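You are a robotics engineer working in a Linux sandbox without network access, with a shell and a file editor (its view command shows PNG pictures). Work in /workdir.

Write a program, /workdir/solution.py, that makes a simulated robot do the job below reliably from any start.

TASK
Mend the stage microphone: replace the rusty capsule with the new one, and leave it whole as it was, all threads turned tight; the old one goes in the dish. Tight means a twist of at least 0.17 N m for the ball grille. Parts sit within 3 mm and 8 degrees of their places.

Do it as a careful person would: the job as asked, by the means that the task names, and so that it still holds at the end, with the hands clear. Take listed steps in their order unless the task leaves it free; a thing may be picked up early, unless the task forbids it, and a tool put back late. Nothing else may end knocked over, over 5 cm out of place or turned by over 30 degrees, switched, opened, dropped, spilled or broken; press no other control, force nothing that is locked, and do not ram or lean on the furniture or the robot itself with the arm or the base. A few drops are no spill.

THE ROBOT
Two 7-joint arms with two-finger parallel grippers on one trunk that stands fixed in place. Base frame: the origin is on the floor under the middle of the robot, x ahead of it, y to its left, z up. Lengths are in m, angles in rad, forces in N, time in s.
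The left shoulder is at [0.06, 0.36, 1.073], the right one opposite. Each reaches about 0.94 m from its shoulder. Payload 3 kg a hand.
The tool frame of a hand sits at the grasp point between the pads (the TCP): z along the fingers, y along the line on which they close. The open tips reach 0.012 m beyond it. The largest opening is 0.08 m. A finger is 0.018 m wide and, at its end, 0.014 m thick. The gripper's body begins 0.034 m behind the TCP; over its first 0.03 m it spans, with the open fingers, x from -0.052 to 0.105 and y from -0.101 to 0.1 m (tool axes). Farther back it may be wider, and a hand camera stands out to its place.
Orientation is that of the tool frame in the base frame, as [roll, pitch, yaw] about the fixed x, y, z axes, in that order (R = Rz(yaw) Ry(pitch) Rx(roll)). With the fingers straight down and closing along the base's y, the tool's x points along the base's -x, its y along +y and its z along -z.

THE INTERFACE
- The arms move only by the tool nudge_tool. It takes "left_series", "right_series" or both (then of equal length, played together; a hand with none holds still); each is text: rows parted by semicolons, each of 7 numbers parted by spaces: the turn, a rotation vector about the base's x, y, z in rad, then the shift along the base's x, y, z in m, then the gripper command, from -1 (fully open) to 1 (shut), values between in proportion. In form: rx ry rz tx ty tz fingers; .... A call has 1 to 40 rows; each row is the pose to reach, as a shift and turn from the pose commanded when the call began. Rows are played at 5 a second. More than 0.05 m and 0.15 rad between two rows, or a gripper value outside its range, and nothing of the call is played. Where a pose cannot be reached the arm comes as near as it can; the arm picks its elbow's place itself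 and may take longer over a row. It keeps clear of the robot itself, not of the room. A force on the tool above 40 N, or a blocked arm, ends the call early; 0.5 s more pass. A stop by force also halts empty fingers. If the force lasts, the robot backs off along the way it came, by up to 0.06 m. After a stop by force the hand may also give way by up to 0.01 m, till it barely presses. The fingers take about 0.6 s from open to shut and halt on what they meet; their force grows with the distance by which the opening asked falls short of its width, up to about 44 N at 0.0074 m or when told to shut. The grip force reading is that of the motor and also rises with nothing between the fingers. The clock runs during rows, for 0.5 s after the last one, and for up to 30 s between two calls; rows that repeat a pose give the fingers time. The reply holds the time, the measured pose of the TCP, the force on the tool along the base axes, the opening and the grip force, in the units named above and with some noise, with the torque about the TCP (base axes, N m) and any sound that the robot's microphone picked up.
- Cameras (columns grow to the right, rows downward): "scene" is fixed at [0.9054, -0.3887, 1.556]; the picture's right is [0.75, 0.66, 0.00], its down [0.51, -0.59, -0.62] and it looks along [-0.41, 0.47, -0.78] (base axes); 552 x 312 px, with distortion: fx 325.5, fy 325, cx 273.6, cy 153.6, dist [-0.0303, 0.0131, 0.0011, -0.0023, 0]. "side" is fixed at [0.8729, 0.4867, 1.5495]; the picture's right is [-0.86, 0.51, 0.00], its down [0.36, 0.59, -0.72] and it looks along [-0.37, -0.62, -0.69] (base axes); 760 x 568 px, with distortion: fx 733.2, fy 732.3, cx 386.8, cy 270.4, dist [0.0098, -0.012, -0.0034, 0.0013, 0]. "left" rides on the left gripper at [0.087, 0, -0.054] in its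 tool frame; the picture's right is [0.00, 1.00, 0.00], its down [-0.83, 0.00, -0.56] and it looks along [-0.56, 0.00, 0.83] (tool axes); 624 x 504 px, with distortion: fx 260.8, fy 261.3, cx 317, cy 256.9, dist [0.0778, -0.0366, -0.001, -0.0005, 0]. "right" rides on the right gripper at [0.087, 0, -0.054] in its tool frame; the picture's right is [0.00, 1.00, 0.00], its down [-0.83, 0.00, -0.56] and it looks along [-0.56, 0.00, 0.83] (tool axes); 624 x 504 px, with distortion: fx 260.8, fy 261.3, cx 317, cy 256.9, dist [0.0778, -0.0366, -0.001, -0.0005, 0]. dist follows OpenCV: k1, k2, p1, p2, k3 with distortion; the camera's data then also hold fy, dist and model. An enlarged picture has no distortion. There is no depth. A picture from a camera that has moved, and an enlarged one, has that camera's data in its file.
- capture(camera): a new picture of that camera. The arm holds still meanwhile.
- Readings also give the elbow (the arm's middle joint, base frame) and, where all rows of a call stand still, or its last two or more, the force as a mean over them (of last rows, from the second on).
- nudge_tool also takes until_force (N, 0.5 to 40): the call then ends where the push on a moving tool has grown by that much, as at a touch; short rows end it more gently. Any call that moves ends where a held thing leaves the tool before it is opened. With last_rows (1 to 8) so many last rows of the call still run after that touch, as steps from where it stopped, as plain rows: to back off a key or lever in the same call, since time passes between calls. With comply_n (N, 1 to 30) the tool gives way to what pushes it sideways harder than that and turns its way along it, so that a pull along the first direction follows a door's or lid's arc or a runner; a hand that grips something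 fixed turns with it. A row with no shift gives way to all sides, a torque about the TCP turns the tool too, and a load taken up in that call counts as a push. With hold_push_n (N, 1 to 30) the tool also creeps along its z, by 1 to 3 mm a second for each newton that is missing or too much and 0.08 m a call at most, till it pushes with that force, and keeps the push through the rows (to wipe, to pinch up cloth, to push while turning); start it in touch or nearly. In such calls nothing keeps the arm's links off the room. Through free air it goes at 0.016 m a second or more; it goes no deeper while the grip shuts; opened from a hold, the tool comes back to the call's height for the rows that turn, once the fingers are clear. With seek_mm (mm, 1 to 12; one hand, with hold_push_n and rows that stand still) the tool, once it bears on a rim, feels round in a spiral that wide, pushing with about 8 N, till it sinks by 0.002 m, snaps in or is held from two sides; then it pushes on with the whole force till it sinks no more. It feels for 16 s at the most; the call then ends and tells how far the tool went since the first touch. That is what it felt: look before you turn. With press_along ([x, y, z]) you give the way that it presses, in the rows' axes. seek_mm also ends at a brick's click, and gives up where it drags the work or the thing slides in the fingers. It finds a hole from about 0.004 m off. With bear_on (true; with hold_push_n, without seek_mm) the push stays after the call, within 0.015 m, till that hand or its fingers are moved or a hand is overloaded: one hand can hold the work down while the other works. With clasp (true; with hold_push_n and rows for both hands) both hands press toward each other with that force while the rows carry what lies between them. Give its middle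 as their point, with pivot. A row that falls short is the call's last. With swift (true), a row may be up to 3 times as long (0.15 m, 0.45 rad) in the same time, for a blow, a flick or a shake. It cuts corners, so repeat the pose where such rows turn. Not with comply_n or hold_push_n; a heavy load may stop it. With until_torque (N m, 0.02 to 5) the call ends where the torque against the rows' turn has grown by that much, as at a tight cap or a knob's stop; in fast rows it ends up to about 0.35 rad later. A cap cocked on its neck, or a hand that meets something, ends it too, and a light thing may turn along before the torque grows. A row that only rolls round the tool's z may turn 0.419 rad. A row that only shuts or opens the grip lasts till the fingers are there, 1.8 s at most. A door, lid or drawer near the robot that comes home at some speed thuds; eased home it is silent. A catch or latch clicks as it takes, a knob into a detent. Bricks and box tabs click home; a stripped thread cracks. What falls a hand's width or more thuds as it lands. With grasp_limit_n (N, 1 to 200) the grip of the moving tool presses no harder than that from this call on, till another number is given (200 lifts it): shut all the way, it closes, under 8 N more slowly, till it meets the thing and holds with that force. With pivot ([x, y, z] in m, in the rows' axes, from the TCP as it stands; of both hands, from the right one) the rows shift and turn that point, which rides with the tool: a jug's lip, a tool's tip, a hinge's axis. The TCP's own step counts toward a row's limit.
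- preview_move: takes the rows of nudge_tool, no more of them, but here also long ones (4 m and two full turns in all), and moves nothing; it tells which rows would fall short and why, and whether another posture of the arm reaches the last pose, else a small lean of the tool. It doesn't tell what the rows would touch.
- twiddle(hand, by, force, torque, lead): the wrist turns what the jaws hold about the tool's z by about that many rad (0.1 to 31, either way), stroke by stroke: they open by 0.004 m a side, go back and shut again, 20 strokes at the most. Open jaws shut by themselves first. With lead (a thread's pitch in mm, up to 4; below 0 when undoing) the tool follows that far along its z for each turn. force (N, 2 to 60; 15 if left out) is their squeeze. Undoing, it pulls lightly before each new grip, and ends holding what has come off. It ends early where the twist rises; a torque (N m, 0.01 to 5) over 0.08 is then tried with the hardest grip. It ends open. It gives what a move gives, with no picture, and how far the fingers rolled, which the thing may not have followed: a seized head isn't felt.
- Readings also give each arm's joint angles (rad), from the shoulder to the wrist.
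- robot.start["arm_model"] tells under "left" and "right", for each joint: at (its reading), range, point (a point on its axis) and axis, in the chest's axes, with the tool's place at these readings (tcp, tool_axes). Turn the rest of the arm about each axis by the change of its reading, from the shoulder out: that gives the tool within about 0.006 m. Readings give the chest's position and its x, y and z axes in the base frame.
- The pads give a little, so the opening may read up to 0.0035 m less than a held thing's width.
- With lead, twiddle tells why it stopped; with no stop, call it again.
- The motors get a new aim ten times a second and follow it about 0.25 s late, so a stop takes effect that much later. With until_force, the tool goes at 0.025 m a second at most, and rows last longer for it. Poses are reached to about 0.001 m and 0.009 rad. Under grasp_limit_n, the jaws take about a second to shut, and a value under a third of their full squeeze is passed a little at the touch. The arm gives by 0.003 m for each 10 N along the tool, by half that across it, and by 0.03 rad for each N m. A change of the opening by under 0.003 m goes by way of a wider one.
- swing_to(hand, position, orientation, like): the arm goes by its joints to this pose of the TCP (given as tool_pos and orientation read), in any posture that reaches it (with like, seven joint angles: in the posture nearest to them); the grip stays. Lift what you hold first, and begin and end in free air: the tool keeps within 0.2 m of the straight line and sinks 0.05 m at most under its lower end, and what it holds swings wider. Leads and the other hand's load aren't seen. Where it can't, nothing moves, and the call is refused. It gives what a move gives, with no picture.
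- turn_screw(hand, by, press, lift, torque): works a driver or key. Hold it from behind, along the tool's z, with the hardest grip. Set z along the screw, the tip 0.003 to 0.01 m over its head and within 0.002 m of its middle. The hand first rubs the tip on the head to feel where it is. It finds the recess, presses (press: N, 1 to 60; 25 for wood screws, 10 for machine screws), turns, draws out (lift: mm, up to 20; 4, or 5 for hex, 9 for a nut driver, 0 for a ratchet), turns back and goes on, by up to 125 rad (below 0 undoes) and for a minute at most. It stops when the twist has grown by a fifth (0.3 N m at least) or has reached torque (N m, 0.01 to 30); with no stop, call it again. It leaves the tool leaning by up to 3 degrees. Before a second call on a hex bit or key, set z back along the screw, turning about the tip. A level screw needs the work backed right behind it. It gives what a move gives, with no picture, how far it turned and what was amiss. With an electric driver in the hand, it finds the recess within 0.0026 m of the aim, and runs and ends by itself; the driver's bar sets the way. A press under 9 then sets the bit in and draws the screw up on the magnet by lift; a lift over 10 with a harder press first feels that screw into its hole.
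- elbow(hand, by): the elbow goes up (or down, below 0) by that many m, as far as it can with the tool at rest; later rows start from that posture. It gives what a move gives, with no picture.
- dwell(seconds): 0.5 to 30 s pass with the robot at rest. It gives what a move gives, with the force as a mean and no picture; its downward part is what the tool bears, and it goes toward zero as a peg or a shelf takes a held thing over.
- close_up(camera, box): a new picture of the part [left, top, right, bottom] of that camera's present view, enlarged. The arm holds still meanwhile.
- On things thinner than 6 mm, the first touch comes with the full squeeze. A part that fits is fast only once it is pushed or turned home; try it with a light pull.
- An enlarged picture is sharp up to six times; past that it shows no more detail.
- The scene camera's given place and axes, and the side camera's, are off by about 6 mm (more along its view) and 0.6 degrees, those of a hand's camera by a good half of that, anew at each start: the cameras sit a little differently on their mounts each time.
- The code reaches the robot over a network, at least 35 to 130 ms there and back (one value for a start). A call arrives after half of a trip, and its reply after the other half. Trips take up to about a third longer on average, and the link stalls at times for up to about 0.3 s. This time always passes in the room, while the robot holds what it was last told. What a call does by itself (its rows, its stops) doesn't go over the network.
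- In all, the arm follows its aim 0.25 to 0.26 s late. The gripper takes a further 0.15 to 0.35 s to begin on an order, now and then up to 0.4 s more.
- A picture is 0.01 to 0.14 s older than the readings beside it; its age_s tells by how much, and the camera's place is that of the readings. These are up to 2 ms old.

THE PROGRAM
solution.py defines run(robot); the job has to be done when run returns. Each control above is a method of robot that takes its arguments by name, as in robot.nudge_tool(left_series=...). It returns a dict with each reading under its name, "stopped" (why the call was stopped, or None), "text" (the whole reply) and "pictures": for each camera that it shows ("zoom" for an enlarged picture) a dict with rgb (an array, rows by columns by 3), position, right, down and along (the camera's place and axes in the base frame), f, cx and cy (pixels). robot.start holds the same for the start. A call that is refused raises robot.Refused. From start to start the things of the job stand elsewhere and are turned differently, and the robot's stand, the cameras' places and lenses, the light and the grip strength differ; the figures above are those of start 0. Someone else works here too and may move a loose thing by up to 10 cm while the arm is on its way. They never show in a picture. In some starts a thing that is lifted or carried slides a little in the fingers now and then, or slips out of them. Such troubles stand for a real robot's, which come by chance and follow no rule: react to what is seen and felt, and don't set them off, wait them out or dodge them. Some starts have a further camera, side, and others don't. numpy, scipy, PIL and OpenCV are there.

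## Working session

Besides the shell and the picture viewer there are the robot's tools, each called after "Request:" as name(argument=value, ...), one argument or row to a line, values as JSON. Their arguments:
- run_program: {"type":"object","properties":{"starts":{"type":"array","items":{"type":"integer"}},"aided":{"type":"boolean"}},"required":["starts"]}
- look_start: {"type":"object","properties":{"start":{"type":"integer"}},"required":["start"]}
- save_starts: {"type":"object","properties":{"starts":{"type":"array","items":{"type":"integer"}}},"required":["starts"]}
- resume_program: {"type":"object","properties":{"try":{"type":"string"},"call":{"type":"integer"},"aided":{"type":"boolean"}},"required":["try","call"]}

Start 0 reads:
t: 0.0
left_tool_pos: [0.6131, 0.2952, 1.1271]
left_orientation: [-3.141, 0.0, 3.141]
left_force: [1.0, -0.1, -0.3]
left_wrist_torque: [0.03, -0.02, -0.01]
left_width: 0.0801
left_grasp_force: 0.0
left_joint angles: [0.033, -0.009, 0.082, 1.932, 0.0, 1.216, 0.115]
left_elbow: [0.1402, 0.3528, 1.3882]
right_tool_pos: [0.5604, -0.2278, 1.1686]
right_orientation: [3.141, 0.0, -3.142]
right_force: [0.5, 0.3, 0.0]
right_wrist_torque: [-0.01, 0.0, -0.03]
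right_width: 0.08
right_grasp_force: 0.0
right_joint angles: [0.162, -0.141, 0.089, 1.977, 0.012, 1.304, 0.248]
right_elbow: [0.0965, -0.3487, 1.3952]
chest position: [0.0, 0.0002, 1.0729]
chest axes: [[1.0, -0.0002, 0.0], [0.0002, 1.0, 0.0], [0.0, 0.0, 1.0]]
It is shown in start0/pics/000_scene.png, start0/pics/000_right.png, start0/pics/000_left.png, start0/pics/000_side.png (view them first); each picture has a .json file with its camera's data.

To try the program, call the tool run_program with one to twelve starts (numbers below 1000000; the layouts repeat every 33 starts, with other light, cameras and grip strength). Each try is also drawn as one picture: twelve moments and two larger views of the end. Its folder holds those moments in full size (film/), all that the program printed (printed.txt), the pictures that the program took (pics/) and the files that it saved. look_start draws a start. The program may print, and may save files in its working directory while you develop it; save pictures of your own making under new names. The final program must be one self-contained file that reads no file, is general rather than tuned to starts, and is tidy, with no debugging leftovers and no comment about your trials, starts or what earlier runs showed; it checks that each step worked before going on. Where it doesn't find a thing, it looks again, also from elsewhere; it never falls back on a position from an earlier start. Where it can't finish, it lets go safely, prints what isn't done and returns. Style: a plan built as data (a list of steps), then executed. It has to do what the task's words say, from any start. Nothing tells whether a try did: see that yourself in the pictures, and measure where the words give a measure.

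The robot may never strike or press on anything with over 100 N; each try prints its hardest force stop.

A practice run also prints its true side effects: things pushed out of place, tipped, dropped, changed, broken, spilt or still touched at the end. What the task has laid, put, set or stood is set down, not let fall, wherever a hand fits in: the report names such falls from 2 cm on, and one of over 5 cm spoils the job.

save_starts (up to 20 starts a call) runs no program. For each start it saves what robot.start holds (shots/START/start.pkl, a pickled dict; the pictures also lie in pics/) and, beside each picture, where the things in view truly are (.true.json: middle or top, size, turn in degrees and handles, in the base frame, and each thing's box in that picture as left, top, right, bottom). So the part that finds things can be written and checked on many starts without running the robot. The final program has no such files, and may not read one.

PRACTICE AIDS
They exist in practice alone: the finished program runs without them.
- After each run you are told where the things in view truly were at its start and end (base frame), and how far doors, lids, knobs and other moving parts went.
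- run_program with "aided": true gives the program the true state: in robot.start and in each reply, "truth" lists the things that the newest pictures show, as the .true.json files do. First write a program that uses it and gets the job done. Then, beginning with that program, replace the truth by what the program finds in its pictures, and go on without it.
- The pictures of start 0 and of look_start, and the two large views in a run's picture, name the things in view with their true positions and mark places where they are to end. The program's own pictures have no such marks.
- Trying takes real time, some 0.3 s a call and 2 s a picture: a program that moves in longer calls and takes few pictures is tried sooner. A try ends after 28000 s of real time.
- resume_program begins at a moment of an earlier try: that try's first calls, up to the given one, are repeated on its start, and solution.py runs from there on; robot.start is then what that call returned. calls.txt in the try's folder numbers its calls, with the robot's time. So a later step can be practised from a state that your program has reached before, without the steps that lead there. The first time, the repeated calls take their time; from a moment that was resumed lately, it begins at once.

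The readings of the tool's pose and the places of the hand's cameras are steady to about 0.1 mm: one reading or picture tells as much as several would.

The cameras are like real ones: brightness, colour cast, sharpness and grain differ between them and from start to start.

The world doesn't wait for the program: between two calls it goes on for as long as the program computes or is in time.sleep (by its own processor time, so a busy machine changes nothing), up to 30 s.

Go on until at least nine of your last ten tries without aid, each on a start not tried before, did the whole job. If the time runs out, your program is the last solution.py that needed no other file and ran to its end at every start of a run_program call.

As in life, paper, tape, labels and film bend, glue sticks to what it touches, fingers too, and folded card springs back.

```bash
cd /workdir && ls -laR . | head -50 && cat start0/pics/*.json; nproc; python3 -c "import cv2, scipy, numpy; print(cv2.__version__, scipy.__version__, numpy.__version__)"
```

```text
.:
total 16
drwxr-xr-x  4 agent agent 4096 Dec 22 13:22 .
drwxr-xr-x 22 root  root  4096 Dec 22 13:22 ..
drwxr-xr-x  2 agent agent 4096 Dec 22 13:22 pics
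drwxr-xr-x  3 agent agent 4096 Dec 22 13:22 start0

./pics:
total 8
drwxr-xr-x 2 agent agent 4096 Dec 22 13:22 .
drwxr-xr-x 4 agent agent 4096 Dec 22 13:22 ..

./start0:
total 12
drwxr-xr-x 3 agent agent 4096 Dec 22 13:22 .
drwxr-xr-x 4 agent agent 4096 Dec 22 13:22 ..
drwxr-xr-x 2 agent agent 4096 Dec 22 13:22 pics

./start0/pics:
total 1444
drwxr-xr-x 2 agent agent   4096 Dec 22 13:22 .
drwxr-xr-x 3 agent agent   4096 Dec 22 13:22 ..
-rw-r--r-- 1 agent agent    276 Jan  1  1970 000_left.json
-rw-r--r-- 1 agent agent 365346 Jan  1  1970 000_left.png
-rw-r--r-- 1 agent agent    277 Jan  1  1970 000_right.json
-rw-r--r-- 1 agent agent 354980 Jan  1  1970 000_right.png
-rw-r--r-- 1 agent agent    275 Jan  1  1970 000_scene.json
-rw-r--r-- 1 agent agent 250652 Jan  1  1970 000_scene.png
-rw-r--r-- 1 agent agent    276 Jan  1  1970 000_side.json
-rw-r--r-- 1 agent agent 471499 Jan  1  1970 000_side.png
{"position": [0.5266, 0.2945, 1.1804], "right": [0.0004, 1.0, -0.0005], "down": [0.8268, -0.0001, 0.5625], "along": [0.5625, -0.0006, -0.8268], "f": 260.8, "cx": 317.0, "cy": 256.9, "fy": 261.3, "dist": [0.0778, -0.0366, -0.001, -0.0005, 0], "model": "radial", "age_s": 0.016}{"position": [0.4732, -0.2278, 1.2228], "right": [0.0004, 1.0, -0.0002], "down": [0.8268, -0.0002, 0.5626], "along": [0.5626, -0.0005, -0.8268], "f": 260.8, "cx": 317.0, "cy": 256.9, "fy": 261.3, "dist": [0.0778, -0.0366, -0.001, -0.0005, 0], "model": "radial", "age_s": 0.017}{"position": [0.9054, -0.3887, 1.556], "right": [0.754, 0.6569, 0.0], "down": [0.5146, -0.5907, -0.6215], "along": [-0.4082, 0.4686, -0.7834], "f": 325.5, "cx": 273.6, "cy": 153.6, "fy": 325.0, "dist": [-0.0303, 0.0131, 0.0011, -0.0023, 0], "model": "radial", "age_s": 0.035}{"position": [0.8729, 0.4867, 1.5495], "right": [-0.8576, 0.5143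, 0.0], "down": [0.3567, 0.5949, -0.7204], "along": [-0.3705, -0.6178, -0.6936], "f": 733.2, "cx": 386.8, "cy": 270.4, "fy": 732.3, "dist": [0.0098, -0.012, -0.0034, 0.0013, 0], "model": "radial", "age_s": 0.017}2
4.12.0 1.16.1 2.3.5
```

View /workdir/start0/pics/000_scene.png

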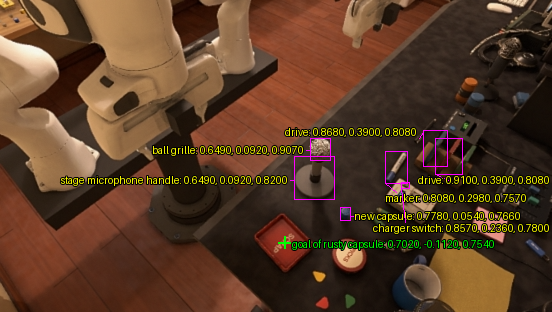

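View /workdir/start0/pics/000_right.png

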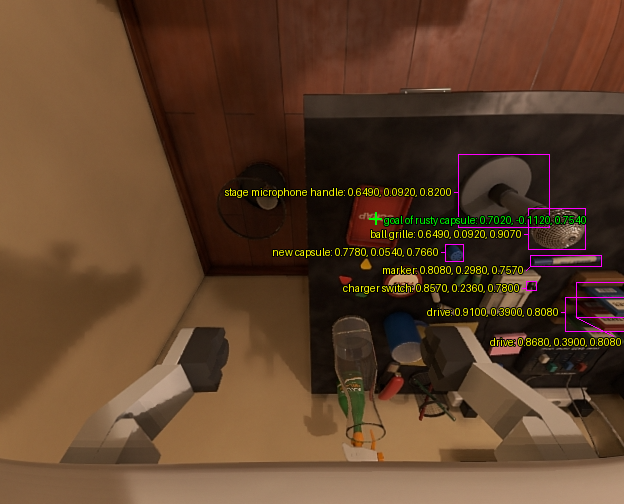

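View /workdir/start0/pics/000_left.png

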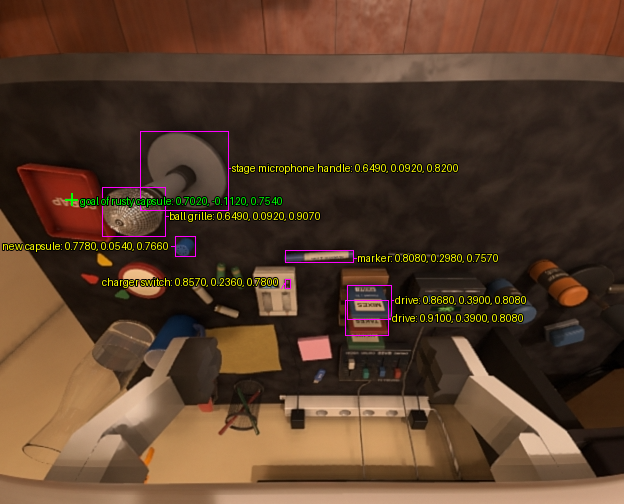

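View /workdir/start0/pics/000_side.png

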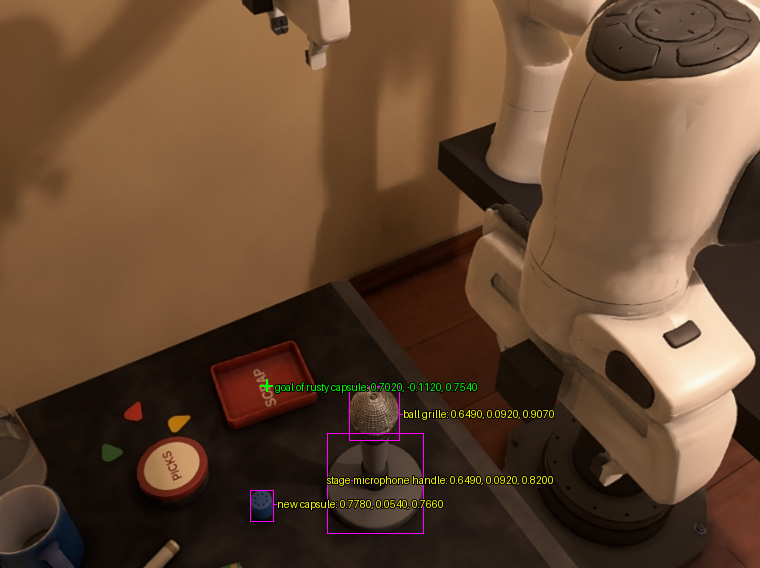

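Request:
save_starts(
  starts=[0,1,2,3,4,5,6,7,8,9,10,11,12,13,14,15,16,17,18,19],
)

```text
shots/0: start.pkl, pics/000_scene.true.json, pics/000_right.true.json, pics/000_left.true.json, pics/000_side.true.json
shots/1: start.pkl, pics/000_scene.true.json, pics/000_right.true.json, pics/000_left.true.json, pics/000_side.true.json
shots/2: start.pkl, pics/000_scene.true.json, pics/000_right.true.json, pics/000_left.true.json, pics/000_side.true.json
shots/3: start.pkl, pics/000_scene.true.json, pics/000_right.true.json, pics/000_left.true.json, pics/000_side.true.json
shots/4: start.pkl, pics/000_scene.true.json, pics/000_right.true.json, pics/000_left.true.json, pics/000_side.true.json
shots/5: start.pkl, pics/000_scene.true.json, pics/000_right.true.json, pics/000_left.true.json, pics/000_side.true.json
shots/6: start.pkl, pics/000_scene.true.json, pics/000_right.true.json, pics/000_left.true.json, pics/000_side.true.json
shots/7: start.pkl, pics/000_scene.true.json, pics/000_right.true.json, pics/000_left.true.json, pics/000_side.true.json
shots/8: start.pkl, pics/000_scene.true.json, pics/000_right.true.json, pics/000_left.true.json, pics/000_side.true.json
shots/9: start.pkl, pics/000_scene.true.json, pics/000_right.true.json, pics/000_left.true.json, pics/000_side.true.json
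shots/10: start.pkl, pics/000_scene.true.json, pics/000_right.true.json, pics/000_left.true.json, pics/000_side.true.json
shots/11: start.pkl, pics/000_scene.true.json, pics/000_right.true.json, pics/000_left.true.json, pics/000_side.true.json
shots/12: start.pkl, pics/000_scene.true.json, pics/000_right.true.json, pics/000_left.true.json, pics/000_side.true.json
shots/13: start.pkl, pics/000_scene.true.json, pics/000_right.true.json, pics/000_left.true.json, pics/000_side.true.json
shots/14: start.pkl, pics/000_scene.true.json, pics/000_right.true.json, pics/000_left.true.json, pics/000_side.true.json
shots/15: start.pkl, pics/000_scene.true.json, pics/000_right.true.json, pics/000_left.true.json, pics/000_side.true.json
shots/16: start.pkl, pics/000_scene.true.json, pics/000_right.true.json, pics/000_left.true.json, pics/000_side.true.json
shots/17: start.pkl, pics/000_scene.true.json, pics/000_right.true.json, pics/000_left.true.json, pics/000_side.true.json
shots/18: start.pkl, pics/000_scene.true.json, pics/000_right.true.json, pics/000_left.true.json, pics/000_side.true.json
shots/19: start.pkl, pics/000_scene.true.json, pics/000_right.true.json, pics/000_left.true.json, pics/000_side.true.json
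```

```bash
cd /workdir && ls shots/0 shots/0/pics; cat shots/0/pics/000_left.true.json; python3 -c "
import pickle
d=pickle.load(open('shots/0/start.pkl','rb'))
for k,v in d.items():
    if k=='pictures':
        for c,p in v.items(): print(c,{a:(b if a!='rgb' else b.shape) for a,b in p.items()})
    else: print(k,repr(v))
"
```

```text
shots/0:
pics
start.pkl

shots/0/pics:
000_left.json
000_left.png
000_left.true.json
000_right.json
000_right.png
000_right.true.json
000_scene.json
000_scene.png
000_scene.true.json
000_side.json
000_side.png
000_side.true.json
{"time_s": 0.0, "things": [{"name": "stage microphone handle", "centre": [0.649, 0.092, 0.82], "size": [0.116, 0.116, 0.139], "yaw": -50.0, "tilt": 0, "foot_top_z": [0.75, 0.889], "box": [140, 131, 228, 210]}, {"name": "new capsule", "centre": [0.778, 0.054, 0.766], "size": [0.024, 0.024, 0.033], "yaw": -133.0, "tilt": 0, "foot_top_z": [0.75, 0.783], "box": [175, 236, 195, 256]}, {"name": "ball grille", "centre": [0.649, 0.092, 0.907], "size": [0.051, 0.051, 0.054], "yaw": -50.0, "tilt": 0, "foot_top_z": [0.88, 0.934], "box": [102, 187, 165, 236]}, {"name": "scrap", "top": [0.702, -0.112, 0.754], "size": [0.094, 0.114], "yaw": -97.0}, {"name": "marker", "centre": [0.808, 0.298, 0.757], "size": [0.133, 0.017, 0.015], "yaw": -86.0, "tilt": 11, "foot_top_z": [0.748, 0.766], "box": [285, 250, 353, 262]}, {"name": "drive", "centre": [0.868, 0.39, 0.808], "size": [0.07, 0.01, 0.1], "yaw": -90.0, "tilt": 0, "foot_top_z": [0.758, 0.858], "box": [347, 285, 391, 319]}, {"name": "charger switch", "centre": [0.857, 0.236, 0.78], "handles": [[0.863, 0.236, 0.785]], "moves": "turns", "axis": [0.0, 1.0, 0.0], "pivot": [0.858, 0.236, 0.777], "now": -12.0, "shut_open": [-12.0, 12.0], "box": [285, 279, 290, 288]}, {"name": "drive",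 "centre": [0.91, 0.39, 0.808], "size": [0.07, 0.01, 0.1], "yaw": -90.0, "tilt": 0, "foot_top_z": [0.758, 0.858], "box": [345, 300, 388, 335]}]}stopped None
text 't: 0.0\nleft_tool_pos: [0.6131, 0.2952, 1.1271]\nleft_orientation: [-3.141, 0.0, 3.141]\nleft_force: [1.0, -0.1, -0.3]\nleft_wrist_torque: [0.03, -0.02, -0.01]\nleft_width: 0.0801\nleft_grasp_force: 0.0\nleft_joint angles: [0.033, -0.009, 0.082, 1.932, 0.0, 1.216, 0.115]\nleft_elbow: [0.1402, 0.3528, 1.3882]\nright_tool_pos: [0.5604, -0.2278, 1.1686]\nright_orientation: [3.141, 0.0, -3.142]\nright_force: [0.5, 0.3, 0.0]\nright_wrist_torque: [-0.01, 0.0, -0.03]\nright_width: 0.08\nright_grasp_force: 0.0\nright_joint angles: [0.162, -0.141, 0.089, 1.977, 0.012, 1.304, 0.248]\nright_elbow: [0.0965, -0.3487, 1.3952]\nchest position: [0.0, 0.0002, 1.0729]\nchest axes: [[1.0, -0.0002, 0.0], [0.0002, 1.0, 0.0], [0.0, 0.0, 1.0]]'
t 0.0
left_tool_pos [0.6131, 0.2952, 1.1271]
left_orientation [-3.141, 0.0, 3.141]
left_force [1.0, -0.1, -0.3]
left_wrist_torque [0.03, -0.02, -0.01]
left_width 0.0801
left_grasp_force 0.0
left_joint angles [0.033, -0.009, 0.082, 1.932, 0.0, 1.216, 0.115]
left_elbow [0.1402, 0.3528, 1.3882]
right_tool_pos [0.5604, -0.2278, 1.1686]
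right_orientation [3.141, 0.0, -3.142]
right_force [0.5, 0.3, 0.0]
right_wrist_torque [-0.01, 0.0, -0.03]
right_width 0.08
right_grasp_force 0.0
right_joint angles [0.162, -0.141, 0.089, 1.977, 0.012, 1.304, 0.248]
right_elbow [0.0965, -0.3487, 1.3952]
chest position [0.0, 0.0002, 1.0729]
chest axes [[1.0, -0.0002, 0.0], [0.0002, 1.0, 0.0], [0.0, 0.0, 1.0]]
scene {'position': array([ 0.9054, -0.3887,  1.556 ]), 'right': array([0.754 , 0.6569, 0.    ]), 'down': array([ 0.5146, -0.5907, -0.6215]), 'along': array([-0.4082,  0.4686, -0.7834]), 'f': 325.5, 'cx': 273.6, 'cy': 153.6, 'fy': 325.0, 'dist': array([-0.0303,  0.0131,  0.0011, -0.0023,  0.    ]), 'model': 'radial', 'age_s': 0.035, 'rgb': (312, 552, 3)}
right {'position': array([ 0.4732, -0.2278,  1.2228]), 'right': array([ 4.e-04,  1.e+00, -2.e-04]), 'down': array([ 8.268e-01, -2.000e-04,  5.626e-01]), 'along': array([ 5.626e-01, -5.000e-04, -8.268e-01]), 'f': 260.8, 'cx': 317.0, 'cy': 256.9, 'fy': 261.3, 'dist': array([ 0.0778, -0.0366, -0.001 , -0.0005,  0.    ]), 'model': 'radial', 'age_s': 0.017, 'rgb': (504, 624, 3)}
left {'position': array([0.5266, 0.2945, 1.1804]), 'right': array([ 4.e-04,  1.e+00, -5.e-04]), 'down': array([ 8.268e-01, -1.000e-04,  5.625e-01]), 'along': array([ 5.625e-01, -6.000e-04, -8.268e-01]), 'f': 260.8, 'cx': 317.0, 'cy': 256.9, 'fy': 261.3, 'dist': array([ 0.0778, -0.0366, -0.001 , -0.0005,  0.    ]), 'model': 'radial', 'age_s': 0.016, 'rgb': (504, 624, 3)}
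side {'position': array([0.8729, 0.4867, 1.5495]), 'right': array([-0.8576,  0.5143,  0.    ]), 'down': array([ 0.3567,  0.5949, -0.7204]), 'along': array([-0.3705, -0.6178, -0.6936]), 'f': 733.2, 'cx': 386.8, 'cy': 270.4, 'fy': 732.3, 'dist': array([ 0.0098, -0.012 , -0.0034,  0.0013,  0.    ]), 'model': 'radial', 'age_s': 0.017, 'rgb': (568, 760, 3)}
arm_model {'left': {'at': [0.03368, -0.00803, 0.08221, 1.9326, 0.0007, 1.21702, 0.11554], 'range': [[-2.86234, 2.86234], [-1.72788, 1.72788], [-2.86234, 2.86234], [0.10472, 3.03687], [-2.86234, 2.86234], [-0.57596, 3.12414], [-3.64774, 2.07694]], 'point': [[0.06, 0.36, 0.0], [0.06, 0.36, 0.0], [0.0575, 0.3601, 0.316], [0.1394, 0.3505, 0.3166], [0.5256, 0.3056, 0.261], [0.5256, 0.3056, 0.261], [0.613, 0.2954, 0.154]], 'axis': [[0.0, 0.0, -1.0], [0.0337, 0.9994, 0.0], [0.008, -0.0003, -1.0], [0.1157, 0.9933, 0.0007], [-0.9318, 0.1083, 0.3465], [0.1155, 0.9933, 0.0], [-0.0001, 0.0, 1.0]], 'slides': [False, False, False, False, False, False, False], 'tcp': [0.613, 0.2954, 0.054], 'tool_axes': [[-1.0, 0.0002, -0.0001], [0.0002, 1.0, 0.0], [0.0001, 0.0, -1.0]]}, 'right': {'at': [0.16319, -0.14085, 0.08971, 1.97816, 0.01309, 1.30376, 0.24871], 'range': [[-2.86234, 2.86234], [-1.72788, 1.72788], [-2.86234, 2.86234], [0.10472, 3.03687], [-2.86234, 2.86234], [-0.57596, 3.12414], [-3.64774, 2.07694]], 'point': [[0.06, -0.36, 0.0], [0.06, -0.36, 0.0], [0.0162, -0.3672, 0.3129], [0.0953, -0.3467, 0.3244], [0.4752, -0.2492, 0.3026], [0.4752, -0.2492, 0.3026], [0.5605, -0.2275, 0.1956]], 'axis': [[0.0, 0.0, 1.0], [-0.1624, 0.9867, 0.0], [-0.1385, -0.0228, 0.9901], [-0.2493, 0.9683, -0.0126], [0.9349, 0.2373, -0.2639], [-0.246, 0.9693, 0.0], [0.0001, 0.0, -1.0]], 'slides': [False, False, False, False, False, False, False], 'tcp': [0.5605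, -0.2275, 0.0956], 'tool_axes': [[-1.0, 0.0001, -0.0001], [0.0001, 1.0, 0.0], [0.0001, 0.0, -1.0]]}}
```

Request:
save_starts(
  starts=[20,21,22,23,24,25,26,27,28,29,30,31,32],
)

```text
shots/20: start.pkl, pics/000_scene.true.json, pics/000_right.true.json, pics/000_left.true.json, pics/000_side.true.json
shots/21: start.pkl, pics/000_scene.true.json, pics/000_right.true.json, pics/000_left.true.json, pics/000_side.true.json
shots/22: start.pkl, pics/000_scene.true.json, pics/000_right.true.json, pics/000_left.true.json, pics/000_side.true.json
shots/23: start.pkl, pics/000_scene.true.json, pics/000_right.true.json, pics/000_left.true.json, pics/000_side.true.json
shots/24: start.pkl, pics/000_scene.true.json, pics/000_right.true.json, pics/000_left.true.json, pics/000_side.true.json
shots/25: start.pkl, pics/000_scene.true.json, pics/000_right.true.json, pics/000_left.true.json, pics/000_side.true.json
shots/26: start.pkl, pics/000_scene.true.json, pics/000_right.true.json, pics/000_left.true.json, pics/000_side.true.json
shots/27: start.pkl, pics/000_scene.true.json, pics/000_right.true.json, pics/000_left.true.json, pics/000_side.true.json
shots/28: start.pkl, pics/000_scene.true.json, pics/000_right.true.json, pics/000_left.true.json, pics/000_side.true.json
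shots/29: start.pkl, pics/000_scene.true.json, pics/000_right.true.json, pics/000_left.true.json, pics/000_side.true.json
shots/30: start.pkl, pics/000_scene.true.json, pics/000_right.true.json, pics/000_left.true.json, pics/000_side.true.json
shots/31: start.pkl, pics/000_scene.true.json, pics/000_right.true.json, pics/000_left.true.json, pics/000_side.true.json
shots/32: start.pkl, pics/000_scene.true.json, pics/000_right.true.json, pics/000_left.true.json, pics/000_side.true.json
```

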